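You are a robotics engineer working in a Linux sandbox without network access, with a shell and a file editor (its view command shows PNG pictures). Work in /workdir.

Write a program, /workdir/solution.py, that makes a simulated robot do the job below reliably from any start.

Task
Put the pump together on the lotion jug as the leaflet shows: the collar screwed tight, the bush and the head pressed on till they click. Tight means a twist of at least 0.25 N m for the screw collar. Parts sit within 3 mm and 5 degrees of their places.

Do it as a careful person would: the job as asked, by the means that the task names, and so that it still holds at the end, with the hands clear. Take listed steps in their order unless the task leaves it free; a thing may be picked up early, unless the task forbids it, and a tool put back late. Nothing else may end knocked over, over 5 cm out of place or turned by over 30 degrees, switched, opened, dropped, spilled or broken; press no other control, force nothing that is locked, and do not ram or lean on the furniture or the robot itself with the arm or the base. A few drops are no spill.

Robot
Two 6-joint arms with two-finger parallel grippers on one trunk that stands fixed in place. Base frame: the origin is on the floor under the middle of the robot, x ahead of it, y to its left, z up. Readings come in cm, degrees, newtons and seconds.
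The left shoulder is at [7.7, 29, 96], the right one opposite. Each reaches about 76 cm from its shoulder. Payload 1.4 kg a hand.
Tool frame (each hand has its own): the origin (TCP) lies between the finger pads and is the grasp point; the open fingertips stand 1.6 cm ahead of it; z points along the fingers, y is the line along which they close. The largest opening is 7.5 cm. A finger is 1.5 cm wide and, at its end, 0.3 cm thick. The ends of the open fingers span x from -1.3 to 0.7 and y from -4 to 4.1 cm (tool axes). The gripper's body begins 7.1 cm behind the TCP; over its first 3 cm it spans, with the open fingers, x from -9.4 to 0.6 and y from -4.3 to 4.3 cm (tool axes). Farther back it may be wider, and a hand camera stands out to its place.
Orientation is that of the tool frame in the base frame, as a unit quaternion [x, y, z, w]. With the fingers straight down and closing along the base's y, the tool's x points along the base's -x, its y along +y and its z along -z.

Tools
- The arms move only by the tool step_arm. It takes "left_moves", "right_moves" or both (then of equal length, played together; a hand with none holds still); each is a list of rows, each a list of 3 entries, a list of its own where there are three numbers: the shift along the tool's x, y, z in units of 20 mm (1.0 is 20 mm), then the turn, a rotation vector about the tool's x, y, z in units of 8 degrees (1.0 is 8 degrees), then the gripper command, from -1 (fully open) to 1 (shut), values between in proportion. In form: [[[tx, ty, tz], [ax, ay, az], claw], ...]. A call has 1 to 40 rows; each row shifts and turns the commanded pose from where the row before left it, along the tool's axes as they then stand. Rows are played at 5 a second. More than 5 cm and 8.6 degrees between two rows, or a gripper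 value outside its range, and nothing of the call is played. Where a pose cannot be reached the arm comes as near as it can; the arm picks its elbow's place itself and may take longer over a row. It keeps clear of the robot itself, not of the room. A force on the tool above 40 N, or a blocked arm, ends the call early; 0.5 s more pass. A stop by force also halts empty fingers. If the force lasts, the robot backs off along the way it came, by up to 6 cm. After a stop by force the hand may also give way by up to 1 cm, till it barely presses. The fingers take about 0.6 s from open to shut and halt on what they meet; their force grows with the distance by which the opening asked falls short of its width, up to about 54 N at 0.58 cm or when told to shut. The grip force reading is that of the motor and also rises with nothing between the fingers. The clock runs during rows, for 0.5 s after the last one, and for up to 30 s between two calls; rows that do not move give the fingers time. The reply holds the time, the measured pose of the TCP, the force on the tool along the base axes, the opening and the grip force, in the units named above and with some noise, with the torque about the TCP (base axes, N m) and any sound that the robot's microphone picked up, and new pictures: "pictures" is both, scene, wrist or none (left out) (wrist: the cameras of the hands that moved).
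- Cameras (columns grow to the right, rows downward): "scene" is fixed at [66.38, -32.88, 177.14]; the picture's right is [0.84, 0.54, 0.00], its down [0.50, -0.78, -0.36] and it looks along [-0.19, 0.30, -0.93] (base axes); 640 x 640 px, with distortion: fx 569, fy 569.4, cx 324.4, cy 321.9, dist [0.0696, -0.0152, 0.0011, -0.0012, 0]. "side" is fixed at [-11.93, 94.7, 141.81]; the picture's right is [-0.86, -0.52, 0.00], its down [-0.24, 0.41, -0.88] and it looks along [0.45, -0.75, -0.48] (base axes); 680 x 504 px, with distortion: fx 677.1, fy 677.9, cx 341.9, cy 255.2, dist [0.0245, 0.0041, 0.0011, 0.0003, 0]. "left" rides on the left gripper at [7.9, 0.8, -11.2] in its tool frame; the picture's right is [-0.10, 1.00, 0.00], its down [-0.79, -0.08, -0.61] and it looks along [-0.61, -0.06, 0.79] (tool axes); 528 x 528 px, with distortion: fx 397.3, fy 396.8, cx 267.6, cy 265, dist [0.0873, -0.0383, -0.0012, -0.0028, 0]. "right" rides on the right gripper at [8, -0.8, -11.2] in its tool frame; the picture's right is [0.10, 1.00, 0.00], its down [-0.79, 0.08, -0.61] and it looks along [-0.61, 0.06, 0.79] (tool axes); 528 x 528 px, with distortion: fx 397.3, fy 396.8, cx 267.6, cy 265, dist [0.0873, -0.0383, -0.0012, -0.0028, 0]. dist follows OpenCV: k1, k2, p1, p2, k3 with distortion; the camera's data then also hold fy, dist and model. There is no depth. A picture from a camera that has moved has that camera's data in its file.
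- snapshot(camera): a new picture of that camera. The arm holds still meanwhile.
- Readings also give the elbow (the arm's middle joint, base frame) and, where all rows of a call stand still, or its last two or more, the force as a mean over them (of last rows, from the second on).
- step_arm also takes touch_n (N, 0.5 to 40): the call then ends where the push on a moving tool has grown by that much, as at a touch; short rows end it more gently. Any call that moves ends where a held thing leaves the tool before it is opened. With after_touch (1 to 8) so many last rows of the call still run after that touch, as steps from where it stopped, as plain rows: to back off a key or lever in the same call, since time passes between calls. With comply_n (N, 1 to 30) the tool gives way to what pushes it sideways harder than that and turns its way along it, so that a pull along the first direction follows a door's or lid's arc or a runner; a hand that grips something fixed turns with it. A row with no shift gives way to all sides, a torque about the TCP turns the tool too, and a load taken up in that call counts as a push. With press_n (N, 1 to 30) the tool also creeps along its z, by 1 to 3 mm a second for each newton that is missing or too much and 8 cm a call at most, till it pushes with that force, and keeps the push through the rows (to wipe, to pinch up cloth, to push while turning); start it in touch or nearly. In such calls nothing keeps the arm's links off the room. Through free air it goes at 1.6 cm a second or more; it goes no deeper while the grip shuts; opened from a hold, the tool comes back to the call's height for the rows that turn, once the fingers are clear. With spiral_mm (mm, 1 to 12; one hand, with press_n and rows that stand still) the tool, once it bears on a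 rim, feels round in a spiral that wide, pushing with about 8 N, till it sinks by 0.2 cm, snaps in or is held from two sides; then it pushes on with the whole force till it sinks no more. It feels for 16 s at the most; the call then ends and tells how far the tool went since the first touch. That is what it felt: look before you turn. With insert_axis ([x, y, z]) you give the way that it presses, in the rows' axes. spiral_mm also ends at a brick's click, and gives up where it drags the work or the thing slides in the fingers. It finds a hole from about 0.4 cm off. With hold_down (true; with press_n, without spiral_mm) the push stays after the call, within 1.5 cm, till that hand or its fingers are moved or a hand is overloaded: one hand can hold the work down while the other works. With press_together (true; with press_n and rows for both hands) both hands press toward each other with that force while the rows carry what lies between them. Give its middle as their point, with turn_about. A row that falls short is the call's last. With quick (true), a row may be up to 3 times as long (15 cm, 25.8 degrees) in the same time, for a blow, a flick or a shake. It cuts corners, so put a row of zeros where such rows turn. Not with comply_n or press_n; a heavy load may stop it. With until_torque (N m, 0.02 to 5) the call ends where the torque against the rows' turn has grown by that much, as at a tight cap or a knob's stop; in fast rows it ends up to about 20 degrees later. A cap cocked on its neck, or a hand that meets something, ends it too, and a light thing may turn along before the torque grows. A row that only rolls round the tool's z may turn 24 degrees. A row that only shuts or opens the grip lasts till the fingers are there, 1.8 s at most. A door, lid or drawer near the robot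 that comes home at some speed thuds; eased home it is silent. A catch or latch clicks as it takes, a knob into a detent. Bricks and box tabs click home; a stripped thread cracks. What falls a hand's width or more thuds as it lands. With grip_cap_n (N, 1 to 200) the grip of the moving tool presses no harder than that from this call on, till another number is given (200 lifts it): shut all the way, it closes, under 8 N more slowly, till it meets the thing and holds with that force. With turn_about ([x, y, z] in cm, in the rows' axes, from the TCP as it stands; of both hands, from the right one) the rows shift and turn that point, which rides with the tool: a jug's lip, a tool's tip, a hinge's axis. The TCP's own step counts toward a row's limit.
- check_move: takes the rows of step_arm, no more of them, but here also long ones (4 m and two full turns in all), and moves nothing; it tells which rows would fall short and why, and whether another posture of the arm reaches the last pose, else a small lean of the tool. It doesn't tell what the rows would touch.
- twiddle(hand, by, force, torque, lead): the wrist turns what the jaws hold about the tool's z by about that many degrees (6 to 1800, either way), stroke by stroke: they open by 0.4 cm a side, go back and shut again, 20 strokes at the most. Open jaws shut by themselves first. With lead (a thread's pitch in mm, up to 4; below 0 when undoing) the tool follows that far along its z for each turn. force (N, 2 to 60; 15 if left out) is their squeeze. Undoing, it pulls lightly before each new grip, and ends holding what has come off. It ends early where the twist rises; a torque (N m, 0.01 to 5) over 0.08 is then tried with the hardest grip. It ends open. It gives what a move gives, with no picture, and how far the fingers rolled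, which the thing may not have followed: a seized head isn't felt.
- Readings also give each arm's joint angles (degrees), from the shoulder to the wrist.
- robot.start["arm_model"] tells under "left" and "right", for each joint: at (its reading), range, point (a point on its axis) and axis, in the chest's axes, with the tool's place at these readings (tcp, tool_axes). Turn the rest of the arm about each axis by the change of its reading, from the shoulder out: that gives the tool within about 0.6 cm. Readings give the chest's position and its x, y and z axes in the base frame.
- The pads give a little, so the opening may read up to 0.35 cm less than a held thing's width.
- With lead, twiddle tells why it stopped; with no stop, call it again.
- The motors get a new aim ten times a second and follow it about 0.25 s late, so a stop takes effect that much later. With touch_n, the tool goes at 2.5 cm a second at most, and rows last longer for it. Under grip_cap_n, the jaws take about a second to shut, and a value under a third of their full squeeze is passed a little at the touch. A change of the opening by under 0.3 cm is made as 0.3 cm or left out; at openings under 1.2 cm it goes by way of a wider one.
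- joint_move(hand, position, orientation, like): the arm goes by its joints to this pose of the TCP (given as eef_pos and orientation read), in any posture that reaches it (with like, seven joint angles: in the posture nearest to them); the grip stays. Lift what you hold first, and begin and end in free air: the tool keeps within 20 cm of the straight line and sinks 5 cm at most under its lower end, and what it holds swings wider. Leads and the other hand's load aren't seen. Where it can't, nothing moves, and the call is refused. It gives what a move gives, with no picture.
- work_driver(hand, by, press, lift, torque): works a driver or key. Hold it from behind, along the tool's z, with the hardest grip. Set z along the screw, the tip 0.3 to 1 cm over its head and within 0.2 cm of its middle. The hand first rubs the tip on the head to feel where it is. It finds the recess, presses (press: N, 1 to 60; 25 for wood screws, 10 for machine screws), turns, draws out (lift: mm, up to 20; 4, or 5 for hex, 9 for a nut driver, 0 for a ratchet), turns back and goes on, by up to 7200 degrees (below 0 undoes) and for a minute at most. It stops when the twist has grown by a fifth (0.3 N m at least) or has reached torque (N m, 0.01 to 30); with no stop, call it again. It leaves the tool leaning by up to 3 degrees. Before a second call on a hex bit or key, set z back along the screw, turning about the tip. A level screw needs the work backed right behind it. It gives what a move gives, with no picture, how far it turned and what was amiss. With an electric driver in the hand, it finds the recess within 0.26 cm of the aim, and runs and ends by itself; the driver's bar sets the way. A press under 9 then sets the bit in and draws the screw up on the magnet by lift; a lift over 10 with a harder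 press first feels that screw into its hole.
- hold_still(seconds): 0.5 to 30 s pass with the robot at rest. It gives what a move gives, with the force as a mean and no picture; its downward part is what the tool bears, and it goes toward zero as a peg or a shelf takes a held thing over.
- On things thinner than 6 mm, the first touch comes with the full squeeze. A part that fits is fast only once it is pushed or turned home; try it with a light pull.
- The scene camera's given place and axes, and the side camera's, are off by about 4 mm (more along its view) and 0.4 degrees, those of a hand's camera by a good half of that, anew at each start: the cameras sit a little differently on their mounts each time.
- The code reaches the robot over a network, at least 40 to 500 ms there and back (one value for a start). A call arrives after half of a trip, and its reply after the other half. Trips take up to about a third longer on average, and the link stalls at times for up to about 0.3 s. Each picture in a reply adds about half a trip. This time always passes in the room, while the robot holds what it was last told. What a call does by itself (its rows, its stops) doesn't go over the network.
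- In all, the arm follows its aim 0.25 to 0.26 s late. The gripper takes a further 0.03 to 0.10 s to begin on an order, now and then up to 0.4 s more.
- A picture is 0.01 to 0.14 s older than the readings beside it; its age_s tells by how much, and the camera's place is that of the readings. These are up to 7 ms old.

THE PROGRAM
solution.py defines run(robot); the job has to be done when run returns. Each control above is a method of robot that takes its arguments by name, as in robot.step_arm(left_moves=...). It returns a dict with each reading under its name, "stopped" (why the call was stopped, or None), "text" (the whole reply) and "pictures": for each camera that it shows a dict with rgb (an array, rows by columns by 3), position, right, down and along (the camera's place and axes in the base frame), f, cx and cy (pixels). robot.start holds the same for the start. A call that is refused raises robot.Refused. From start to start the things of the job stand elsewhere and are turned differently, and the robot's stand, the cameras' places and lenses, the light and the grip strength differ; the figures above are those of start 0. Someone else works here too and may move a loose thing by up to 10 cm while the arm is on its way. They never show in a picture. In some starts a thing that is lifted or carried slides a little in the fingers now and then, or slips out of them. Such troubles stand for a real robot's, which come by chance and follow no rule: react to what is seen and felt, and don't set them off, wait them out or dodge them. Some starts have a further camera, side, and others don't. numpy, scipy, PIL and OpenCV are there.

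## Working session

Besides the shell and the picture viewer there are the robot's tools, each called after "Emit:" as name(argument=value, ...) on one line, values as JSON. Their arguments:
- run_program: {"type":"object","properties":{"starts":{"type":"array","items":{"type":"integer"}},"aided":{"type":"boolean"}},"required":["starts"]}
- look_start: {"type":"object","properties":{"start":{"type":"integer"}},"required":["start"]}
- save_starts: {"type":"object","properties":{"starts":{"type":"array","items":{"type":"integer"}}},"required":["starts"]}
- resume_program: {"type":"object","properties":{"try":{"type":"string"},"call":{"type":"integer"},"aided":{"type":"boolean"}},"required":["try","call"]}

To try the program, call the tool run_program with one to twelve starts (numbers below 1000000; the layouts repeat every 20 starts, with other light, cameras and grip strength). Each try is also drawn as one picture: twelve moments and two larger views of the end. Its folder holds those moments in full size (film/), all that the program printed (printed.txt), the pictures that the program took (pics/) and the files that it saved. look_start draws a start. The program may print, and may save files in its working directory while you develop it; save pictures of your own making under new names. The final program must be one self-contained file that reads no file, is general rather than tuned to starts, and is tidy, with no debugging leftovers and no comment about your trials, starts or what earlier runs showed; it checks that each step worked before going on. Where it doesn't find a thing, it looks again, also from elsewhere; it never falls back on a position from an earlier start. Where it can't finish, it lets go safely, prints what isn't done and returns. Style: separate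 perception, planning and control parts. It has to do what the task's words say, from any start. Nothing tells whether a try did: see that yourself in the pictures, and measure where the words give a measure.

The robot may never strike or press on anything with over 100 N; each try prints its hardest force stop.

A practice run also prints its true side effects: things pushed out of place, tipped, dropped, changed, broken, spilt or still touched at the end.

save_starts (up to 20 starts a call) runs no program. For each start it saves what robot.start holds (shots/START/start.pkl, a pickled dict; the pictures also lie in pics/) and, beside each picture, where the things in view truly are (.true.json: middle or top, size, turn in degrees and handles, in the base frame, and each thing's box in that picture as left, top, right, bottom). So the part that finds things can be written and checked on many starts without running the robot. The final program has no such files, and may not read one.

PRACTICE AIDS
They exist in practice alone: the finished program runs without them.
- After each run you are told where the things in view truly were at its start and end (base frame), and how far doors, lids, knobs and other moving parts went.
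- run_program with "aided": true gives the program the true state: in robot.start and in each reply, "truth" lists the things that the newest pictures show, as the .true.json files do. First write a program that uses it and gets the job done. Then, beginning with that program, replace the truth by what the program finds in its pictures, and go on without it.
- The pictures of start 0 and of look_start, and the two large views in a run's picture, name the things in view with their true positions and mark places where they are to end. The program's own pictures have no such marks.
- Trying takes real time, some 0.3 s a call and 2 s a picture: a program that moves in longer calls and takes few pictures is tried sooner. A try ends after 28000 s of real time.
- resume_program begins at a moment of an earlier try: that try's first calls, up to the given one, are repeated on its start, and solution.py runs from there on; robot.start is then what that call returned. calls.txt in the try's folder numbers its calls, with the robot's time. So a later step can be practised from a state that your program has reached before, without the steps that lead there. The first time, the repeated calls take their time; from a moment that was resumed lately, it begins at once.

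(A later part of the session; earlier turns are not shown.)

```bash
cd /workdir && cat src/f_scene.py src/g_finder.py
```

```text
# ======================================================================================
# Perception 3: the scene, kept up to date from readings and pictures
# ======================================================================================

FARTHEST = 48.0     # how far away a hand's camera can still make out a part


def lens(hand):
    return hand + " camera"


def tilt(pose):
    return angle_between(pose[:3, 2], UP)


def table_grid(xs, ys, spacing, height=0.0):
    return np.stack(np.meshgrid(np.arange(*xs, spacing), np.arange(*ys, spacing), TABLE + height, indexing="ij"), -1)[:, :, 0]


def shiny(name):
    return PAINTED.get(name) == "steel"


def doubts(name, shift, turn_degrees, rolled=False):
    """A covariance in a thing's own axes, without the turns that do not show. The spring's roll does show."""
    form = PARTS[name].form if name in PARTS else "keyed"
    degrees = np.broadcast_to(turn_degrees, 3) * ([form != "ball"] * 2 + [form == "keyed" or name == "spring"])
    return spread(shift, [*degrees[:2], 100 if rolled and name == "spring" else degrees[2]])


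def level_doubts(name, pose, shift, turn_degrees):
    """Like doubts, for a thing that slides and turns on a level surface."""
    covariance = restated(spread((shift, shift, 0.02), (0.2, 0.2, turn_degrees)), inv(pose))
    shown = np.sign(doubts(name, 1, 1))
    return shown @ covariance @ shown + doubts(name, 0, 0, rolled=True)


class Scene:
    """Where everything is, as far as it has been seen."""

    def __init__(self, start):
        self.belief, self.openings, self.mounts, self.whites = Belief(), {}, {}, {}
        self.registered, self.last_seen, self.sounds = set(), {}, []
        self.fixed_cameras = [source for source in ("scene", "side") if source in start["pictures"]]
        chest = frame(start["chest position"], Rotation.from_matrix(np.array(start["chest axes"]).T).as_matrix())
        for hand in HANDS:
            reading = tool_pose(start, hand)
            self.belief.add_arm(hand, ArmErrors(Chain(start["arm_model"][hand], chest), reading))
            self.mounts[hand] = inv(reading) @ Picture(start["pictures"][hand]).told_pose
            self.belief.put(lens(hand), self.mounts[hand], spread(0.22, 0.25), hand)
            self.openings[hand] = start[hand + "_grip_width"]
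        for source in self.fixed_cameras:
            self.belief.put(lens(source), Picture(start["pictures"][source]).told_pose, spread((0.5, 0.5, 0.9), 0.5))
        self.arms = self.belief.arms

    def note(self, reply):
        for hand in HANDS:
            before = self.arms[hand].q
            self.arms[hand].read(tool_pose(reply, hand))
            self.belief.arm_moved(hand, np.maximum(np.abs(self.arms[hand].q - before) - 0.08 * DEG, 0))
            self.openings[hand] = reply[hand + "_grip_width"]
        if reply.get("heard"):
            self.sounds.append(reply["heard"])

    def lose(self, name):
        self.last_seen[name] = self.pose(name)[:3, 3]
        self.belief.forget(name)

    def jolt(self):
        """Allows for the jug and the parts on it having been touched."""
        self.belief.loosen("jug", spread((0.05, 0.05, 0), (0, 0, 0.6)))
        for name in self.assembly()[1:]:
            self.belief.loosen(name, doubts(name, 0.04, 0.6))

    def pose(self, name):
        return self.belief.pose(name)

    def knows(self, name):
        return name in self.belief.poses

    def things(self, without=()):
        return [name for name in SHAPES if self.knows(name) and name not in without]

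    def held_by(self, hand):
        return next((name for name in PARTS if self.belief.parents.get(name) == hand), None)

    def assembly(self):
        return ["jug"] + [name for name in PARTS if self.belief.parents.get(name) == "jug"]

    def is_loose(self, name):
        return name in PARTS and self.knows(name) and self.belief.parents[name] is None

    def slack(self, name):
        """How far a thing may have shifted unnoticed, as a covariance in its own axes."""
        parent = self.belief.parents[name]
        if parent in HANDS:
            return doubts(name, 0.4, 7, rolled=True)
        if parent is None and name != "holder":
            return level_doubts(name, self.pose(name), *((0.4, 7) if name in PARTS else (0.15 if name == "jug" else 0.4, 1.5)))
        return None

    def hand_solids(self, hand, tool=None, opening=None):
        """Fingers, palm and camera, as they are or as they would be."""
        tool, opening = (self.pose(hand), self.openings[hand]) if tool is None else (tool, opening)
        fingers = [(shape, tool @ frame([0, side * opening / 2, 0])) for shape, side in zip(FINGERS, SIDES)]
        return fingers + [(PALM, tool), (CAMERA_BODY, tool @ self.mounts[hand])]

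    def arm_solids(self, hand):
        joints = self.arms[hand].chain.links(self.arms[hand].q)[1]
        limbs = [(LIMB, frame(a, rot_between(UP, b - a))) for a, b in zip(joints[1:3], joints[2:4])]
        return self.hand_solids(hand) + limbs

    def solids(self, without=()):
        return [(SHAPES[name], self.pose(name)) for name in self.things(without)]

    def lies_level(self, name, pose):
        """Whether a part at this pose is clear of all edges and things that could prop it up."""
        points = apply(pose, SHAPES[name].corners)
        points = (points[:, None] + 0.4 * np.array([(1, 0, 0), (-1, 0, 0), (0, 1, 0), (0, -1, 0)])).reshape(-1, 3)
        floors = self.support(points)
        points[:, 2] = floors + 0.3
        return np.ptp(floors) == 0 and all(shape.distance(apply(inv(place), points)).min() > 0.1
                                           for shape, place in self.solids([name]))

    def front_edge(self):
        """The x before which no table is to be expected."""
        return min(self.pose(name)[0, 3] for name in BOARDS) - 17.0

    def support(self, points, fixtures=False):
        """The height of the table or board under each point, or of the board's fixtures too."""
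        heights = np.full(np.shape(points)[:-1], TABLE)
        for name in filter(self.knows, BOARDS):
            local = apply(inv(self.pose(name)), points) * [1, 1, 0]
            for solid in SHAPES[name].solids[:None if fixtures else 1]:
                over = solid.distance(local + [0, 0, solid.centre[2]]) < 0
                heights[over] = TABLE + BOARD_THICKNESS + solid.centre[2] * 2 * (solid.centre[2] > 0)
        return heights


class View:
    """A picture together with the scene that it shows."""

    def __init__(self, scene, source, data):
        self.scene, self.belief, self.source, self.camera = scene, scene.belief, source, lens(source)
        self.picture, self.supports = Picture(data), {}
        if source in HANDS:
            scene.arms[source].read(self.picture.told_pose @ inv(scene.mounts[source]))

    @property
    def pose(self):
        return self.belief.pose(self.camera)

    def hider(self, without=()):
        """A test for which points (in the camera's frame) lie behind something else."""
        solids = self.scene.solids(without)
        for hand in HANDS:
            solids += self.scene.hand_solids(hand)[:2] if hand == self.source else self.scene.arm_solids(hand)
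        camera = self.pose
        solids = [(shape, inv(pose) @ camera) for shape, pose in solids]

        def hidden(points):
            behind = (points[:, 1] > 0.27 * points[:, 2]) & (self.source in HANDS)
            for shape, back in solids:
                if not behind.all():
                    behind[~behind] = shape.blocks(apply(back, points[~behind]), back[:3, 3])
            return behind
        return hidden

    def sees(self, points, without=()):
        """The pixels of points in the base frame, and which of them are in plain view."""
        points = apply(inv(self.pose), points)
        pixels = self.picture.project(points)
        seen = (points[..., 2] > 3) & self.picture.holds(pixels)
        if seen.any():
            seen[seen] = ~self.hider(without)(points[seen])
        return pixels, seen

    @cached_property
    def tints(self):
        """The picture's colours against white, which is told from the table and the boards."""
        soft = cv2.GaussianBlur(self.picture.rgb.astype(np.float32), (0, 0), 1.0)
        ground = table_grid((32, 80), (-50, 50), 2.0).reshape(-1, 3)
        ground[:, 2] = self.scene.support(ground)
        pixels, seen = self.sees(ground)
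        if seen.sum() > 60 or self.source not in self.scene.whites:
            colours = np.where(ground[seen, 2:] > TABLE, BOARD_COLOUR, TABLE_COLOUR)
            whites = sample(soft, pixels[seen]) / colours if seen.any() else soft.reshape(-1, 3) + 1
            self.scene.whites[self.source] = np.median(whites / whites[:, 1:2], 0) * np.percentile(whites[:, 1], 65)
        red, green, blue = cv2.split(np.log(soft / self.scene.whites[self.source].astype(np.float32) + 0.06))
        return np.dstack([red - green, blue - green, (red + green + blue) / 3])

    def likeness(self, name, pixels):
        """How well the colours at these pixels suit a thing, from 0 to 1."""
        tints = sample(self.tints, pixels)
        low, high = np.array(PAINTS[PAINTED[name]]).T
        softness = np.array([0.022, 0.022, 0.12]) * (1 + np.maximum(-0.7 - tints[..., 2:], 0) * [2.5, 2.5, 0])
        return np.exp(-0.5 * np.sum(((tints - np.clip(tints, low, high)) / softness) ** 2, -1))

    def colour_shares(self, name, pose):
        """How much of what is seen inside a thing's outline, and just around it, has that thing's colour."""
        hidden, shares = self.hider([name]), []
        for points in silhouette(SHAPES[name], pose):
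            pixels = self.picture.project(points)
            pixels = pixels[self.picture.holds(pixels) & ~hidden(points)]
            shares.append(float(self.likeness(name, pixels).mean()) if len(pixels) > 4 else 0.5)
        return shares

    def relief(self, name):
        return self.picture.wires if name == "spring" else self.picture.edges

    def fit(self, name, guess=None, covariance=None):
        if guess is None:
            guess, covariance = self.belief.between(self.camera, name)[0], self.belief.doubt(self.camera, name)
        return Fitter(self.picture, self.relief(name), SHAPES[name], guess, covariance, self.hider([name])).best()

    def take_in(self, name, fit):
        distance, pixel = np.linalg.norm(fit.pose[:3, 3]), fit.pose[2, 3] / self.picture.focal[0]
        size = min(SHAPES[name].radius, 0.25 * distance)
        nuisance = spread(0.005 + 0.08 * abs(pixel), 0.2 * abs(pixel) / size / DEG)
        nuisance[:3, :3] += np.outer(fit.pose[:3, 3], fit.pose[:3, 3]) * (0.2 * pixel / size) ** 2
        self.belief.absorb(self.camera, name, fit, nuisance + (0 if self.source in HANDS else spread((0.35, 0.35, 2), 0.6)))

    def bears_out(self, name, fit):
        """Whether a fit is a true sight of the thing."""
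        return (fit.support > (0.4 if shiny(name) else 0.47) and fit.surprise < 24 and fit.count >= 14
                and (name not in PARTS or self.colour_shares(name, fit.pose)[0] > 0.25))

    def measure(self, name):
        """Refines a known thing's pose. Gives True if it is there, False if not, None if one cannot tell."""
        guess, doubt = self.belief.between(self.camera, name)[0], self.belief.doubt(self.camera, name)
        if name in PARTS and size(guess[:3, 3]) > FARTHEST:
            return None
        fit, slack = self.fit(name, guess, doubt), self.scene.slack(name)
        if fit.count < 14 or fit.share_seen < 0.2:
            return None
        seen = self.bears_out(name, fit)
        if slack is not None and (not seen or fit.support < 0.6):
            again = self.fit(name, guess, doubt + restated(slack, guess))
            if again.support > max(0.55, fit.support + 0.12) and self.bears_out(name, again):
                self.belief.loosen(name, slack)
                fit, seen = again, True
        self.supports[name] = fit.support * seen
        if seen:
            self.take_in(name, fit)
            return True
        gone = fit.count > 60 and fit.support < 0.35 if name in FURNITURE else self.colour_shares(name, guess)[0] < 0.2
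        return False if gone and fit.share_seen > 0.5 else None

    def study(self, names):
        return {name: self.measure(name) for name in names if self.scene.knows(name)}

    def register(self):
        """Finds where the camera is while its arm's errors are unknown: most of the furniture has to agree."""
        before = self.belief.saved()
        fits = {name: self.fit(name) for name in FURNITURE}
        for first in sorted(fits, key=lambda name: -fits[name].support * min(fits[name].count, 200)):
            seen = list(self.study(dict.fromkeys([first, *FURNITURE])).values())
            if seen.count(True) >= 2 + 2 * seen.count(False):
                return True
            self.belief.restore(before)
        return False

    def calibrate(self):
        """Finds from the empty fingers how the hand's camera sits on its mount."""
        half = self.scene.openings[self.source] / 2
        fingers = Shape([Hull(solid.corners() + [0, side * half, 0])
                         for shape, side in zip(FINGERS, SIDES) for solid in shape.solids], 0.1, 3.0)
        fingers.creased[:] = False
        guess, covariance = self.belief.between(self.camera, self.source)[0], self.belief.doubt(self.camera, self.source)
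        fit = Fitter(self.picture, self.picture.edges, fingers, guess, covariance,
                     lambda points: points[:, 1] > 0.25 * points[:, 2]).best()
        if fit.support > 0.4:
            self.belief.absorb(self.camera, self.source, fit, spread(0.015, 0.08))
        return fit.support > 0.4
# ======================================================================================
# Perception 4: finding things whose place is not known
# ======================================================================================

def line_score(relief, pixels, normals, weights, blur):
    """How well outlines (rows of pixels) lie on the picture's lines, from 0 to 1."""
    nearness = relief.near_line(blur)
    spots = np.clip(pixels + 0.5, 0, np.array(nearness.shape[:0:-1]) - 1).astype(np.int32)
    return nearness[direction_bin(normals), spots[..., 1], spots[..., 0]] @ (weights / weights.sum() / 255)


def find_furniture(view, name, height, xs, ys):
    """Searches a range of the table for a thing that stands about square to the robot."""
    back, ranked = inv(view.pose), []
    middle = np.array([np.mean(xs), np.mean(ys), TABLE + height])
    shifts = table_grid(xs, ys, 0.7, height).reshape(-1, 3) - middle
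    for yaw in np.arange(-21, 22, 3) * DEG:
        pose = back @ frame(middle) @ spin(yaw)
        outline = Outline(view.picture, SHAPES[name], pose, most=120)
        if len(outline) > 20:
            pixels = view.picture.project(apply(pose, outline.points) + (shifts @ back[:3, :3].T)[:, None])
            scores = line_score(view.picture.edges, pixels, outline.seen_at(pose)[1], outline.weights, 2)
            ranked += [(-scores[k], *(middle + shifts[k]), yaw) for k in np.argsort(-scores)[:8]]
    found = []
    for _, *place, yaw in distinct(np.array(sorted(ranked)), [0, 1, 1, 0, 12], 1.5, 4):
        guess = back @ frame(place) @ spin(yaw)
        doubt = restated(spread((0.6, 0.6, 0.02), (0.02, 0.02, 2.5)), guess) + spread((0, 0, 0.6), 0)
        fit = view.fit(name, guess, doubt)
        if fit.support > 0.5 and fit.share_seen > 0.3 and (name not in PAINTED or view.colour_shares(name, fit.pose)[0] > 0.4):
            found.append((fit, frame(place) @ spin(yaw)))
    if found:
        fit, pose = max(found, key=lambda each: each[0].support)
        view.belief.put(name, pose, spread((3, 3, 0.01), (0.01, 0.01, 5)))
        view.take_in(name, fit)
    return bool(found)


def find_workplace(view):
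    """Finds the jug, then its holder, the leaflet and the boards, unless they still stand where they stood."""
    scene = view.scene

    def unknown(name):
        return not scene.knows(name) or view.measure(name) is False

    if unknown("jug") and not find_furniture(view, "jug", NECK_HEIGHT, (30, 62), (-22, 22)) and not scene.knows("jug"):
        return False
    x, y = scene.pose("jug")[:2, 3]
    for name, height, xs, ys in (("holder", 0, (-1.5, 1.5), (-1.5, 1.5)), ("leaflet", 0, (27, 45), (-18, 18)),
                                 ("left board", BOARD_THICKNESS, (-14, 16), (16, 44)),
                                 ("right board", BOARD_THICKNESS, (-14, 16), (-44, -16))):
        if unknown(name):
            find_furniture(view, name, height, np.add(xs, x), np.add(ys, y))
    return all(map(scene.knows, FURNITURE))


def likely_spots(view, name):
    """Points just over the table where the picture has a patch of a part's colour, the most promising first."""
    cell, radius = 0.3, min(SHAPES[name].radius, 3.0)
    grid = table_grid((view.scene.front_edge(), 90), (-62, 62), cell, 1.5)
    free = view.sees(grid[::2, ::2], [name])[1].astype(np.uint8)
    free = cv2.erode(free, np.ones((2, 2))).repeat(2, 0).repeat(2, 1)[:grid.shape[0], :grid.shape[1]]
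    likeness = view.likeness(name, view.picture.project(apply(inv(view.pose), grid)))
    score = (cv2.GaussianBlur(likeness * free, (0, 0), 0.55 * radius / cell)
             - 1.3 * cv2.GaussianBlur(likeness, (0, 0), 1.8 * radius / cell))
    peaks = (score > 0.03) & (score == cv2.dilate(score, np.ones((7, 7))))
    return list(distinct(grid[peaks][np.argsort(-score[peaks])], 1, radius + 0.5, 6 if radius < 1.5 else 3))


def resting_poses(name):
    """The ways in which a part can lie on a level surface, with its middle over the origin."""
    part = PARTS[name]
    for down in part.rests:
        pose = frame(R=rot_between(down, -UP)) @ frame(-part.shape.centre)
        pose[2, 3] -= apply(pose, part.shape.corners)[:, 2].min()
        alike = part.form == "ball" or part.form == "round" and down in (UPRIGHT, UPSIDE_DOWN)
        for yaw in np.linspace(0, 2 * np.pi, 1 if alike else 12 + int(3 * part.shape.radius), endpoint=False):
            yield spin(yaw) @ pose


def guesses_at(view, name, spot):
    """Resting poses near a spot, each with how well it suits the picture's colours and lines."""
    shape, picture, back, eye = SHAPES[name], view.picture, inv(view.pose), view.pose[:3, 3]
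    reach, floor = 0.5 * shape.radius + 0.2, float(view.scene.support(spot))
    shifts = np.array([(x, y, 0) for x, y in product(np.linspace(-reach, reach, 11), repeat=2)])
    moves = (shifts @ back[:3, :3].T)[:, None]
    blur = 2 if reach / 5 * picture.focal[0] / size(spot - eye) < 3 else 4
    for rest in resting_poses(name):
        middle = eye + (spot - eye) * (floor + apply(rest, shape.centre)[2] - eye[2]) / (spot[2] - eye[2])
        pose = frame([*middle[:2], floor]) @ rest
        inside, around = (view.likeness(name, picture.project(points[::len(points) // 50 + 1] + moves)).mean(1)
                          for points in silhouette(shape, back @ pose))
        if (inside - around).max() > 0.15 and len(outline := Outline(picture, shape, back @ pose, most=70)) > 10:
            pixels = picture.project(apply(back @ pose, outline.points) + moves)
            lines = line_score(view.relief(name), pixels, outline.seen_at(back @ pose)[1], outline.weights, blur)
            score = lines + inside - around
            yield score.max(), frame(shifts[score.argmax()]) @ pose


def ways_to_lie(view, name, pose):
    """A guessed pose moved along the line of sight onto what is under it, level or propped up, with its doubts."""
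    points, sight = apply(pose, SHAPES[name].skin[:, 0]), view.pose[:3, 3] - pose[:3, 3]
    floors = np.unique(view.scene.support(points, fixtures=True))

    def resting_at(floor):
        return frame(sight / sight[2] * (floor - points[:, 2].min())) @ pose

    for floor in floors[:3]:
        yield resting_at(floor), level_doubts(name, pose, 0.4, 8), 0.06
    if not view.scene.lies_level(name, pose) or PARTS[name].form == "keyed" and tilt(pose) > 0.01:
        yield resting_at(floors[0] + 0.3), doubts(name, 0.4, 8, rolled=True), 0.0


def sightings(view, name):
    """The fits of a loose part that a picture bears out, each with its worth, its guess and that guess's doubts."""
    spots = [spot for spot in likely_spots(view, name) if size(spot - view.pose[:3, 3]) < FARTHEST]
    guesses = sorted((guess for spot in spots for guess in guesses_at(view, name, spot)), key=lambda guess: -guess[0])
    for pose, slack, bonus in [way for score, pose in guesses[:6] if score > 0.8 * guesses[0][0]
                               for way in ways_to_lie(view, name, pose)]:
        guess = inv(view.pose) @ pose
        covariance = restated(slack + doubts(name, 0.15, 0.7), guess)
        fit = view.fit(name, guess, covariance)
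        if fit.support < 0.35:
            continue
        fit = view.fit(name, fit.pose, covariance / 4)
        inside, around = view.colour_shares(name, fit.pose)
        strain = gap(guess, fit.pose) @ np.linalg.pinv(covariance) @ gap(guess, fit.pose)
        points = apply(view.pose @ fit.pose, SHAPES[name].skin[:, 0])
        sunk = np.mean(view.scene.support(points, fixtures=True) > points[:, 2] + 0.3)
        if (fit.support > (0.45 if shiny(name) else 0.62) and inside > max(0.3, (3.5 if shiny(name) else 1.8) * around)
                and strain < 18 and fit.count > 14 and fit.share_seen > 0.7 and fit.share_framed > 0.85):
            yield fit.support + 0.7 * (inside - around) - 0.004 * strain - sunk + bonus, fit, pose, slack


def find_part(view, name):
    """Searches a picture for a loose part, and enters it in the scene if it is there."""
    _, fit, pose, slack = max(sightings(view, name), key=lambda sighting: sighting[0], default=[None] * 4)
    if fit is not None:
        view.belief.put(name, pose, slack + level_doubts(name, pose, 2.0, 30))
        view.take_in(name, fit)
        view.measure(name)
    return fit is not None


def find_on_jug(views, name, poses):
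    """Enters a part as resting on the jug, at the one of the poses that the pictures best bear out, if any."""
    belief, slack = views[0].belief, doubts(name, (0.15, 0.15, 0.25), (3, 3, 8), rolled=True)

    def worth(view, pose):
        guess = inv(view.pose) @ pose
        fit = view.fit(name, guess, restated(slack, guess))
        return min(fit.count / 80, 1) * (fit.support - 0.4 if view.bears_out(name, fit) else -0.15)

    scores = [sum(worth(view, pose) for view in views) for pose in poses]
    if max(scores) > 0.04:
        belief.put(name, inv(belief.pose("jug")) @ poses[np.argmax(scores)], slack, "jug")
        for view in views:
            view.measure(name)
    return max(scores) > 0.04
```

```bash
cd /workdir && cat src/m_planner.py
```

```text
# ======================================================================================
# Planning: clearance, routes, grasps and viewpoints
# ======================================================================================

BITES = ((-0.2, 0.0), (-0.1, 0.45), (0.0, 0.8), (0.15, 1.05))       # x and z of the spot on the pads
APPROACH = 5.0                  # how far back along the fingers a reach begins
DEAREST, DETOUR = 9.0, 1.5      # the highest cost of a transfer, and the cost of laying a part down between two
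FLIP = spin(np.pi, (1, 0, 0))


def thinned(points, spacing):
    return points[np.unique(np.round(points / spacing), axis=0, return_index=True)[1]]


def finger_points(shape):
    points = np.vstack([shape.corners, shape.edges[shape.creased, 0], shape.skin[:, 0]])
    near_tip = points[:, 2] > -1.5
    return np.vstack([shape.corners, thinned(points[near_tip], 0.45), thinned(points[~near_tip], 1.2)])


FINGER_POINTS = [finger_points(shape) for shape in FINGERS]
PALM_POINTS = thinned(np.vstack([PALM.edges[:, 0], PALM.skin[:, 0]]), 2.0)
CAMERA_POINTS = np.vstack([CAMERA_BODY.corners, CAMERA_BODY.edges[:, 0]])


def pad_points(opening):
    return np.vstack([points + [0, side * opening / 2, 0] for points, side in zip(FINGER_POINTS, SIDES)])


class Room:
    """What one hand has to keep clear of."""

    def __init__(self, scene, hand, without=(), extra=(), with_other_arm=True):
        solids = scene.solids([*without, scene.held_by(hand)]) + list(extra)
        solids += scene.arm_solids(other(hand)) if with_other_arm else []
        self.solids = [(solid, inv(pose), apply(pose, solid.centre)) for shape, pose in solids for solid in shape.solids]
        self.body = np.vstack([PALM_POINTS, apply(scene.mounts[hand], CAMERA_POINTS)])

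    def distance(self, points, enough=3.0):
        nearest = min(enough, points[:, 2].min() - TABLE)
        low, high = points.min(0), points.max(0)
        for solid, back, centre in self.solids:
            if np.linalg.norm(centre - np.clip(centre, low, high)) < solid.radius + nearest:
                near = points[np.sum((points - centre) ** 2, 1) < (solid.radius + max(nearest, 0)) ** 2]
                if len(near):
                    nearest = min(nearest, solid.distance(apply(back, near)).min())
        return float(nearest)

    def clearance(self, tools, opening, load=np.zeros((0, 3)), enough=3.0):
        """The least gap around the hand, and what it carries, at these poses of the tool."""
        front = np.vstack([pad_points(opening), load])
        for tool in np.reshape(tools, (-1, 4, 4)):
            enough = self.distance(apply(tool, front), enough)
            enough = self.distance(apply(tool, self.body), enough + 0.3) - 0.3
        return enough


def plan_route(scene, hand, goal):
    """Joint waypoints to the goal: straight if that is free, else with the arm lifted between."""
    arm, room, held = scene.arms[hand], Room(scene, hand), scene.held_by(hand)
    load = apply(scene.belief.poses[held], thinned(SHAPES[held].skin[:, 0], 0.9)) if held else np.zeros((0, 3))

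    @cache
    def waypoint(end, lift):
        q = (arm.q, goal)[end] + np.array([0, -1, 0, 0.7, 0, 0]) * lift * DEG
        return np.clip(q, arm.chain.limits[0] + 2 * DEG, arm.chain.limits[1] - 2 * DEG) if lift else q

    @cache
    def free(a, b):
        a, b = waypoint(*a), waypoint(*b)
        shares = np.linspace(0, 1, int(np.abs(b - a).max() / (3 * DEG)) + 2)
        return room.clearance([arm.pose_at(a + share * (b - a)) for share in shares], scene.openings[hand], load)

    ends = [free((end, 0), (end, 0)) for end in (0, 1)]
    best = (-np.inf, None)
    for first, last in sorted(product((0, 5, 11, 19, 30), repeat=2), key=lambda lifts: sum(lifts) + max(lifts)):
        stops = [(0, 0), (0, first), (1, last), (1, 0)]
        wanted = [0.7 * ends[0], min(2.0, 0.7 * ends[0] + first, 0.7 * ends[1] + last), 0.7 * ends[1]]
        spare = min(free(a, b) - min(want, want / 0.7) for a, b, want in zip(stops, stops[1:], wanted))
        if spare > best[0]:
            best = (spare, [waypoint(*stop) for stop in dict.fromkeys(stops)][1:])
        if spare > -0.02:
            break
    return best[1]


@dataclass
class Hold:
    """A way to hold a part: the tool in the part's frame, short of the part's own symmetry."""
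    tool: np.ndarray
    width: float
    cost: float


@cache
def holds(name):
    part, found = PARTS[name], []
    if part.form == "ball":
        return [Hold(frame([-x, 0, -z]), part.grips[0][1], 0.1 * z) for x, z in BITES]
    arounds = [a for a in range(-180, 180, 15) if min(abs(a), 180 - abs(a)) < part.sway] if part.form == "keyed" else [0]
    options = product(enumerate(part.grips), arounds, range(-150, 151, 10), BITES, {part.wall, -part.wall})
    for (rank, (height, width)), around, lean, (x, z), y in options:
        tool = frame([0, 0, height]) @ pointing(around * DEG, lean * DEG) @ frame([-x, y, -z])
        if (part.shape.distance(apply(tool, pad_points(width + 0.3))).min() > 0.06
                and PALM.distance(apply(inv(tool), part.shape.corners)).min() > 0.3):
            found.append(Hold(tool, width, 0.4 * rank + 0.4 * z + 0.3 * abs(np.sin(around * DEG))))
    for side, around in product(SIDES, range(10)) if part.flange else ():
        height, radius, thickness = part.flange
        tool = spin(around * DEG) @ frame([0, 0, height]) @ spin(side * np.pi / 2, (1, 0, 0))
        found.append(Hold(backed(tool, FINGERTIP + radius), thickness, 1.8))
    return found


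@cache
def symmetries(name):
    """The changes of a part's frame that leave it the same."""
    part, azimuths = PARTS[name], np.arange(0, 360, 10) * DEG
    if part.form == "ball":
        return np.array([pointing(azimuth, lean * DEG) for azimuth in azimuths for lean in range(0, 61, 10)])
    same = [spin(azimuth) for azimuth in azimuths] if part.form == "round" else [np.eye(4)]
    return np.array(same + [FLIP @ T for T in same if part.reversible])


def like(name, pose, reference):
    """Of the poses that leave a part the same, the one nearest to the reference."""
    part = PARTS[name]
    if part.form == "ball":
        return frame(pose[:3, 3], reference[:3, :3])
    if part.reversible and pose[:3, 2] @ reference[:3, 2] < 0:
        pose = pose @ FLIP
    if part.form == "round":
        return frame(pose[:3, 3], rot_between(reference[:3, 2], pose[:3, 2]) @ reference[:3, :3])
    return pose


def difference(name, pose, reference):
    """How far a part is from a reference pose, in cm and in degrees."""
    step = gap(like(name, pose, reference), reference)
    return size(step[:3]), size(step[3:]) / DEG


def lifted(tools, height):
    return frame([0, 0, height]) @ tools


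def backed(tools, distance):
    return tools @ frame([0, 0, -distance])


def lowest(name, pose):
    return apply(pose, SHAPES[name].corners)[:, 2].min()


def posture_cost(arm, tools, others):
    """How awkward the tool's poses are for the arm, given the other poses that go with each."""
    q, room = arm.solve(tools)
    for poses in others:
        room = np.minimum(room, arm.solve(poses)[1])
    cost = (2.0 * np.maximum(1 - room / (14 * DEG), 0) ** 2 + 0.15 * q[..., 5] ** 2 + 0.5 * (q[..., 4] - np.pi / 2) ** 2
            + 8.0 * tools[..., 2, 1] ** 2)
    return np.where((room > 1.5 * DEG) & (np.abs(tools[..., 2, 1]) < 0.45), cost, np.inf)


def tightness_cost(clearance, wanted):
    return 1.5 * max(1 - clearance / wanted, 0) ** 2 + 12 * max(0.08 - clearance, 0)


@dataclass
class Stance:
    """Where the tool is as the fingers shut or open, and how wide they are to be when open."""
    tool: np.ndarray
    opening: float
    cost: float
    height: float = 0.0


class Site:
    """A place where a part is to be taken or left; all its holds are rated roughly, the best of them closely."""

    def __init__(self, scene, hand, name, pose, ways):
        self.part, self.holds, self.pose = PARTS[name], ways, pose
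        self.room = Room(scene, hand, [name], with_other_arm=False)
        pose = frame(pose[:3, 3]) if self.part.form == "ball" else pose
        self.tools = (pose @ symmetries(name))[None] @ np.array([hold.tool for hold in ways])[:, None]
        self.rough = np.full(self.tools.shape[:2], np.inf)
        likely = (self.tools[..., 2, 2] < 0.15) & (np.abs(self.tools[..., 2, 1]) < 0.45)
        self.rough[likely] = self.rate_roughly(scene.arms[hand], self.tools[likely])
        self.known = {}

    def stance(self, index):
        if index not in self.known:
            best = Stance(None, 0, np.inf)
            for k in np.argsort(self.rough[index]):
                if self.rough[index, k] >= best.cost:
                    break
                stance = self.rate_closely(self.tools[index, k], self.holds[index])
                stance.cost += self.rough[index, k]
                best = min(best, stance, key=lambda each: each.cost)
            self.known[index] = best
        return self.known[index]


class OnTable(Site):
    CORNERS = np.array([(0.67, 0, 1.46, 1), (-0.41, 0, 1.46, 1), (-1.55, 0, 0.3, 1), (9.6, 0, -11.2, 1), (-9.5, 0, -4.8, 1)])

    def rate_roughly(self, arm, tools):
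        lowest = (tools[:, 2] @ self.CORNERS.T).min(1)
        cost = posture_cost(arm, tools, [lifted(tools, 2.5), backed(tools, APPROACH)]) + 1.2 * (1 + tools[:, 2, 2])
        return np.where(lowest > TABLE - 0.05, cost, np.inf)

    def rate_closely(self, tool, hold):
        stances = []
        for slack, cost in ((1.5, 0.0), (0.8, 0.5)):
            opening = min(hold.width + slack, WIDEST)
            clearance = self.room.clearance([tool, backed(tool, 1.5), backed(tool, APPROACH)], opening, enough=0.5)
            clearance = min(clearance, self.room.clearance(tool, hold.width, enough=0.5))
            stances.append(Stance(tool, opening, cost + tightness_cost(clearance, 0.45)))
            if clearance > 0.25:
                break
        return min(stances, key=lambda stance: stance.cost)


class OnJug(Site):
    def __init__(self, scene, hand, name, ways):
        self.top = clear_height(scene, name)
        super().__init__(scene, hand, name, seat_pose(scene, name), ways)

    def rate_roughly(self, arm, tools):
        cost = posture_cost(arm, lifted(tools, self.part.let_go[0]), [lifted(tools, self.top)])
        return cost + 1.5 * (np.arccos(-tools[:, 2, 2]) - 20 * DEG) ** 2

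    def rate_closely(self, tool, hold):
        stances, opening = [], min(hold.width + 1.0, WIDEST)
        for rank, height in enumerate(self.part.let_go):
            pose = lifted(tool, height)
            clearance = min(self.room.clearance(pose, width, enough=0.3) for width in (hold.width, opening))
            stances.append(Stance(tool, opening, 0.25 * rank + tightness_cost(clearance, 0.25), height))
            if clearance > 0.2:
                break
        return min(stances, key=lambda stance: stance.cost)


class InHand:
    """Stands in for the site of a part that is held already."""

    def __init__(self, scene, hand, name):
        pose = scene.belief.poses[name]
        self.holds = [Hold(frame(-pose[:3, 3]) if PARTS[name].form == "ball" else inv(pose), scene.openings[hand] + 0.1, 0.0)]
        self.rough = np.zeros((1, 1))

    def stance(self, index):
        return Stance(None, 0, 0.0)


@dataclass
class Transfer:
    hand: str = None
    hold: Hold = None
    take: Stance = None
    leave: Stance = None
    target: Site = None
    cost: float = np.inf


def rough_costs(source, target):
    return np.array([hold.cost for hold in source.holds]) + source.rough.min(1) + target.rough.min(1)


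def plan_transfer(hand, source, target, limit=DEAREST):
    """The best way for a hand to take a part from one site to another."""
    rough, best = rough_costs(source, target), Transfer(cost=limit)
    for index in np.argsort(rough):
        if rough[index] >= best.cost:
            break
        hold, take = source.holds[index], source.stance(index)
        if hold.cost + take.cost + target.rough[index].min() < best.cost:
            leave = target.stance(index)
            best = cheapest([best, Transfer(hand, hold, take, leave, target, hold.cost + take.cost + leave.cost)])
    return best


def cheapest(options):
    return min(options, key=lambda option: option.cost)


def mouth(scene, name):
    """The middle of the top of the thing that centres a part."""
    onto = PARTS[name].onto
    return apply(scene.pose(onto), [0, 0, SHAPES[onto].corners[:, 2].max()])


def seat_pose(scene, name):
    """Where a part is to end: upright over the neck, its front toward the label."""
    pose = scene.pose("jug") @ frame([0, 0, PARTS[name].seat]) @ spin(np.pi)
    pose[:2, 3] = mouth(scene, name)[:2]
    return pose


def height_over_seat(scene, name):
    return scene.pose(name)[2, 3] - seat_pose(scene, name)[2, 3]


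def miss(scene, name):
    """The level shift that brings a part's axis into the middle of the mouth that it has to pass."""
    pose, middle = like(name, scene.pose(name), np.eye(4)), mouth(scene, name)
    return middle - pose[:3, 3] - pose[:3, 2] * (middle[2] - pose[2, 3]) / pose[2, 2]


def clear_height(scene, name):
    """How high over its seat a part has to be, to pass over all that is fitted."""
    top = max(apply(scene.pose(each), SHAPES[each].corners)[:, 2].max() for each in scene.assembly() if each != name)
    return max(top - lowest(name, seat_pose(scene, name)) + 1.5, PARTS[name].let_go[-1] + 1.0)


def free_spots(scene, name):
    """For each hand, a level spot with room all round and within easy reach."""
    grid = table_grid((scene.front_edge() + 9, 62), (-46, 46), 1.0).reshape(-1, 3)
    grid[:, 2] = scene.support(grid)
    room = np.full(len(grid), SHAPES[name].radius + 3.5)
    for thing in scene.things([name]):
        local = apply(inv(scene.pose(thing)), grid + [0, 0, 0.3])
        if thing in BOARDS:
            room = np.minimum(room, 2.0 + np.abs(np.abs(local[:, :2]).max(1) - 12.75))
        room = np.min([room] + [solid.distance(local) for solid in SHAPES[thing].solids[thing in BOARDS:]], axis=0)
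    return [grid[np.argmax(room - 0.1 * np.linalg.norm(grid[:, :2] - [38, 20 * side], axis=1))] for side in SIDES]


def plan_relay(scene, name, sources, seats, limit):
    """The best way to lay a part down elsewhere, so that it can be fitted from there."""
    options, others = [], scene.solids([name])
    for spot, rest in product(free_spots(scene, name), list(resting_poses(name))):
        pose = frame(spot) @ rest
        points = apply(pose, SHAPES[name].corners) + [0, 0, 0.35]
        if all(shape.distance(apply(inv(place), points)).min() > 0.3 for shape, place in others):
            sites = {hand: OnTable(scene, hand, name, pose, holds(name)) for hand in HANDS}
            onward = min(DEAREST + tilt(pose), *(rough_costs(sites[hand], seats[hand]).min() for hand in HANDS))
            for hand, source in sources.items():
                target = OnTable(scene, hand, name, pose, source.holds) if isinstance(source, InHand) else sites[hand]
                options.append((rough_costs(source, target).min() + onward, hand, pose))
    best = Transfer(cost=limit)
    for rough, hand, pose in sorted(options, key=lambda option: option[0])[:25]:
        if rough + DETOUR < best.cost:
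            first = plan_transfer(hand, sources[hand], OnTable(scene, hand, name, pose, sources[hand].holds))
            onward = cheapest(plan_transfer(each, OnTable(scene, each, name, pose, holds(name)), seats[each]) for each in HANDS)
            first.cost += DETOUR + onward.cost + (tilt(pose) if onward.hand is None else 0)
            best = cheapest([best, first]) if first.hand else best
    return best


def plan_move(scene, name, direct=True):
    """The next transfer of a part: onto the jug if that is easy enough, else to a better place on the table."""
    holder = scene.belief.parents[name]
    sources = ({holder: InHand(scene, holder, name)} if holder else
               {hand: OnTable(scene, hand, name, scene.pose(name), holds(name)) for hand in HANDS})
    best = Transfer()
    if direct:
        best = cheapest(plan_transfer(hand, source, OnJug(scene, hand, name, source.holds)) for hand, source in sources.items())
    if best.cost > 5.0:
        seats = {hand: OnJug(scene, hand, name, holds(name)) for hand in HANDS}
        relay = plan_relay(scene, name, sources, seats, best.cost if best.hand else np.inf)
        best = relay if relay.hand else best
    return best


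def plan_reach(scene, name, point, spot, opening, sweep=0.0):
    """The hand, and the turn of its tool, that best brings a spot of the tool to a point over the jug.

    The tool has to be able to turn clockwise by the sweep from there.
    """
    best = (np.inf, None, None)
    for hand in HANDS:
        arm, room = scene.arms[hand], Room(scene, hand, [name], with_other_arm=False)
        ahead = heading(point - arm.chain.base) + sweep / 2
        options = np.array(list(product(np.arange(-40, 41, 10), np.arange(10, 51, 5)))) * DEG
        tools = np.array([[frame(point) @ pointing(ahead + turn - part * sweep, lean) @ frame(-np.array(spot))
                           for part in (0, 0.5, 1)] for turn, lean in options])
        costs = posture_cost(arm, tools, [backed(tools, APPROACH)]).max(1) + 3 * options[:, 1] ** 2
        for index in np.argsort(costs):
            if costs[index] < best[0]:
                cost = costs[index] + tightness_cost(room.clearance(tools[index], opening, enough=0.6), 0.6)
                best = (cost, hand, tools[index, 0, :3, :3]) if cost < best[0] else best
    return best[1:]


def plan_view(scene, hand, point, distance, lean=25, swing=0, away_from=()):
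    """Joint angles from which the hand's camera has the point in the free part of its picture.

    The hand comes from its shoulder's side, swung round by so many degrees, and keeps clear of the solids away_from.
    """
    arm = scene.arms[hand]
    room = Room(scene, hand, extra=away_from, with_other_arm=not away_from)
    azimuth = heading(point - arm.chain.base) + swing * DEG
    options = np.array(list(product(np.arange(-90, 91, 10) * DEG, np.arange(-5, 61, 5) * DEG, distance * np.array([1, 1.15, 1.35, 1.7, 2.2]))))
    spot = scene.mounts[hand][:3, :3] @ unit([0, -0.3, 1])
    tools = np.array([frame(point) @ pointing(azimuth + turn, slant) @ frame(-scene.mounts[hand][:3, 3] - far * spot)
                      for turn, slant, far in options])
    costs = (posture_cost(arm, tools, []) + 3 * options[:, 0] ** 2 + 3 * (options[:, 1] - lean * DEG) ** 2
             + 2 * (options[:, 2] / distance - 1))
    for index in np.argsort(costs)[:np.isfinite(costs).sum()]:
        if room.clearance(tools[index], scene.openings[hand]) > 2.0:
            return arm.solve(tools[index])[0]
    return None
```

```bash
cd /workdir && cat src/p_control.py src/s_looking.py
```

```text
# ======================================================================================
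# Control: moving an arm and working its gripper
# ======================================================================================

PARKS = ((28, 45, 100), (12, 58, 104))      # places for the left hand; the right hand's are opposite


class Setback(Exception):
    """A move or a check has failed, and the step has to be taken up afresh."""


class Impasse(Exception):
    """The job cannot go on."""


class Arm:
    """One arm. Its rows lead each joint by as much as friction holds that joint back."""

    DEAD_BAND = np.array([0.16, 0.25, 0.22, 0.45, 0.42, 0.56]) * DEG

    def __init__(self, robot, scene, hand):
        self.robot, self.scene, self.hand, self.model = robot, scene, hand, scene.arms[hand]
        self.aim, self.claw, self.gripped = self.model.q, -1.0, 0.0

    @property
    def tool(self):
        return self.scene.pose(self.hand)

    @property
    def opening(self):
        return self.scene.openings[self.hand]

    def still(self, count):
        return [[[0.0] * 3, [0.0] * 3, self.claw]] * count

    def play(self, rows, **options):
        for first in range(0, len(rows), 40):
            try:
                reply = self.robot.step_arm(**{self.hand + "_moves": rows[first:first + 40]}, pictures="none", **options)
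            except self.robot.Refused as refusal:
                raise Setback(f"a move was refused: {refusal}") from refusal
            self.scene.note(reply)
            if reply["stopped"]:
                break
        if reply["stopped"] or "press_n" in options:
            self.aim = self.model.q
        return reply

    def rows(self, waypoints):
        """Rows that take the joints through the waypoints."""
        chain, q, rows = self.model.chain, self.model.q, []
        lead = self.aim - q
        for waypoint in waypoints:
            step = np.abs(chain.jacobian(q) * (waypoint - q))
            whole = gap(chain.pose(q), chain.pose(waypoint))
            count = max(np.linalg.norm(whole[:3]) / 2.5, np.linalg.norm(whole[3:]) / (5 * DEG), step[3:].max() / (4 * DEG))
            for following in np.linspace(q, waypoint, int(count) + 2)[1:]:
                pull = np.minimum(1, np.abs(following - q) / (0.25 * self.DEAD_BAND))
                lead = lead + pull * (np.sign(following - q) * self.DEAD_BAND - lead)
                change = inv(chain.pose(self.aim)) @ chain.pose(following + lead)
                q, self.aim = following, following + lead
                rows.append([(change[:3, 3] / 2).tolist(), (rot_vector(change) / (8 * DEG)).tolist(), self.claw])
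        return rows

    def waypoints(self, poses):
        q, room = self.model.solve(np.array([self.tool, *poses]))
        if room[1:].min() < min(room[0], 0) - 6 * DEG:
            raise Setback("a pose is out of reach")
        return q[1:] - q[0] + self.model.q

    def line(self, goal, pace):
        """Poses along a straight line to the goal, a pace apart."""
        step = gap(self.tool, goal)
        count = int(max(np.linalg.norm(step[:3]), 15 * np.linalg.norm(step[3:])) / pace) + 1
        return [nudge(self.tool, step * (k + 1) / count) for k in range(count)]

    def trace(self, poses, **options):
        """Moves through the poses, where meeting something is to be expected."""
        return self.play(self.rows(self.waypoints(poses)) + self.still(2), **options)

    def follow(self, waypoints):
        reply = self.play(self.rows(waypoints) + self.still(2))
        if reply["stopped"]:
            raise Setback(reply["stopped"])
        miss = waypoints[-1] - self.model.q
        self.aim = self.model.q + np.clip(self.aim - self.model.q - 0.3 * miss, -1.4 * self.DEAD_BAND, 1.4 * self.DEAD_BAND)

    def glide(self, goal, pace=0.5):
        self.follow(self.waypoints(self.line(goal, pace)))

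    def lower(self, goal):
        """Goes slowly down to the goal or to a touch. Gives how far it has stopped above the goal."""
        stopped = self.trace(self.line(goal, 0.2), touch_n=10)["stopped"]
        return (self.tool - goal)[2, 3] if stopped else 0.0

    def press_down(self, force):
        self.play(self.still(10), press_n=force, insert_axis=(-self.tool[2, :3]).tolist())

    def twist(self, poses):
        """Strives for the poses from where the tool is. Gives the torque about the upright that resists."""
        torque = self.trace(poses)[self.hand + "_ft_torque"][2]
        log("twist", torque)  #dev
        return torque

    def rest(self):
        self.play(self.still(3))

    def travel(self, goal):
        """Goes to these joint angles by a free route."""
        if np.abs(goal - self.model.q).max() > 1.5 * DEG:
            self.follow(plan_route(self.scene, self.hand, goal))

    def go_to(self, tool):
        q, room = self.model.solve(tool)
        if room < -4 * DEG:
            raise Setback("a pose is out of reach")
        self.travel(q)

    def open(self, opening=WIDEST):
        self.claw = float(np.clip(1 - 2 * opening / WIDEST, -1, 1))
        self.play(self.still(3))

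    def shut(self, squeeze):
        self.claw = 1.0
        self.play(self.still(6), grip_cap_n=squeeze)
        self.gripped = self.opening

    def grips(self, width):
        return max(width - 0.5, 0.4 * width) < self.opening < width + 0.3

    def holding(self):
        return self.opening > max(self.gripped - 0.6, 0.45 * self.gripped)


class Cell:
    """The robot with its arms and cameras, and the scene as it knows it."""

    def __init__(self, robot):
        self.robot, self.scene = robot, Scene(robot.start)
        self.arms = {hand: Arm(robot, self.scene, hand) for hand in HANDS}

    def look(self, source):
        return View(self.scene, source, self.robot.snapshot(camera=source)["pictures"][source])

    def park(self, hand, spot=PARKS[0]):
        arm = self.arms[hand]
        spot = np.multiply(spot, [1, SIDES[HANDS.index(hand)], 1])
        if size(arm.tool[:3, 3] - spot) > 3:
            arm.go_to(frame(spot) @ pointing(0.45 * heading(spot - arm.model.chain.base), 10 * DEG))
# ======================================================================================
# The job 1: looking
# ======================================================================================

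def observe(cell, hand):
    """Brings the scene up to date from a hand's camera. Gives the view, and what it found to be there or gone."""
    scene, view = cell.scene, cell.look(hand)
    if hand not in scene.registered and not view.register():
        raise Setback(f"the {hand} camera does not make out the workplace")
    scene.registered.add(hand)
    seen = view.study(scene.things())
    furniture = [seen[name] for name in FURNITURE]
    if False in furniture:
        jug = scene.pose("jug")
        find_workplace(cell.look("scene"))
        if size(gap(jug, scene.pose("jug"))[:3]) > 1.0:
            raise Setback("the jug has been moved")
        if furniture.count(False) > max(1, furniture.count(True)):
            scene.belief.distrust(hand)
            scene.registered.remove(hand)
            raise Setback(f"the {hand} camera has lost its bearings")
    for name, there in seen.items():
        if there is False and scene.is_loose(name) and find_part(view, name):
            seen[name] = True
    return view, seen


def look_at(cell, hand, point, distance, lean=10, swing=0):
    """Takes a hand's camera to where it sees the point, and enters the missing parts that it shows."""
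    cell.park(other(hand))
    goal = plan_view(cell.scene, hand, point, distance, lean, swing)
    if goal is None:
        return None
    cell.arms[hand].travel(goal)
    view = observe(cell, hand)[0]
    for name in PARTS:
        if not cell.scene.knows(name):
            find_part(view, name)
    return view


def overviews(cell):
    """Views of the whole table: from the fixed cameras with the arms here or there, then from the hands."""
    for spot in PARKS:
        for hand in HANDS:
            cell.park(hand, spot)
        for source in cell.scene.fixed_cameras:
            yield cell.look(source)
    for hand, side in zip(HANDS, SIDES):
        cell.arms[hand].go_to(frame([34, 16 * side, 112]) @ pointing(-20 * side * DEG, 0))
        yield cell.look(hand)
        cell.park(hand)


def survey(cell):
    """Finds the furniture, ties both hands' cameras to it, and looks over the boards."""
    scene = cell.scene
    for hand in HANDS:
        for spot in PARKS:
            cell.park(hand, spot)
            if cell.look(hand).calibrate():
                break
    if not any(find_workplace(view) for view in overviews(cell)):
        raise Setback("the jug, its holder, the leaflet and the boards were not all found")
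    for hand, name in zip(HANDS, BOARDS):
        jug, middle = apply(scene.pose("jug"), [0, 0, -2]), scene.pose(name)[:3, 3]
        for point, distance, lean in ((jug, 26, 15), (middle + [8, 0, 0], 30, 10), (middle - [7, 0, 0], 30, 0)):
            with suppress(Setback):
                look_at(cell, hand, point, distance, lean)


def places_to_search(cell, name):
    """Where a part was last seen, where the fixed cameras show its colour, and then all the table."""
    scene = cell.scene
    if name in scene.last_seen:
        yield np.r_[scene.last_seen[name][:2], TABLE + 1]
    for hand in HANDS:
        cell.park(hand)
    for source in scene.fixed_cameras:
        yield from likely_spots(cell.look(source), name)[:4]
    grid = table_grid((scene.front_edge() + 8, 82), (-56, 57), 16, 1.0).reshape(-1, 3)
    yield from sorted(grid, key=lambda point: (point[1] < 0, point[0], point[1]))


def nearer_hand(scene, point):
    return HANDS[int(point[1] < scene.pose("jug")[1, 3] * 0.5)]


def search(cell, name):
    """Finds a part whose place is not known: on the jug if it was last seen there, else on the table."""
    scene, neck = cell.scene, cell.scene.pose("jug")[:3, 3]
    off_axis = size((scene.last_seen[name] - neck)[:2]) if name in scene.last_seen else np.inf
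    for hand in HANDS if off_axis < 3 else ():
        view = look_at(cell, hand, neck + 2 * UP, 18, 20)
        if view and find_on_jug([view], name, poses_on_jug(scene, name, clear_height(scene, name))):
            return
    for swing in (0, 50, -50):
        for point in places_to_search(cell, name):
            with suppress(Setback):
                look_at(cell, nearer_hand(scene, point), point, 27, swing=swing)
            if scene.knows(name):
                return
        if PARTS[name].sunk and off_axis < 1.2:
            return enter_seated(scene, name)
    raise Impasse(f"the {name} is nowhere to be seen")


def poses_on_jug(scene, name, highest, reference=None):
    """The poses in which a part may have come to rest on the jug's axis."""
    part, seat = PARTS[name], seat_pose(scene, name)
    heights = [0.0] if part.form == "ball" else np.arange(part.waits, highest + 0.5, 0.5)
    seats = [seat @ spin(yaw * DEG) for yaw in range(0, 360, 20)] if part.form == "keyed" and reference is None else [seat]
    return [lifted(pose, height) for pose in seats for height in heights]


def enter_seated(scene, name):
    scene.belief.put(name, inv(scene.pose("jug")) @ seat_pose(scene, name), doubts(name, 0.1, 2, rolled=True), "jug")


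def post_observer(cell, hand, point, tools):
    """Sets the other hand where its camera sees the point, clear of this hand at these poses of its tool."""
    busy = [solid for tool in tools for solid in cell.scene.hand_solids(hand, tool, WIDEST)]
    goal = plan_view(cell.scene, other(hand), point, 17, away_from=busy)
    if goal is None:
        cell.park(other(hand))
    else:
        cell.arms[other(hand)].travel(goal)
        observe(cell, other(hand))
```

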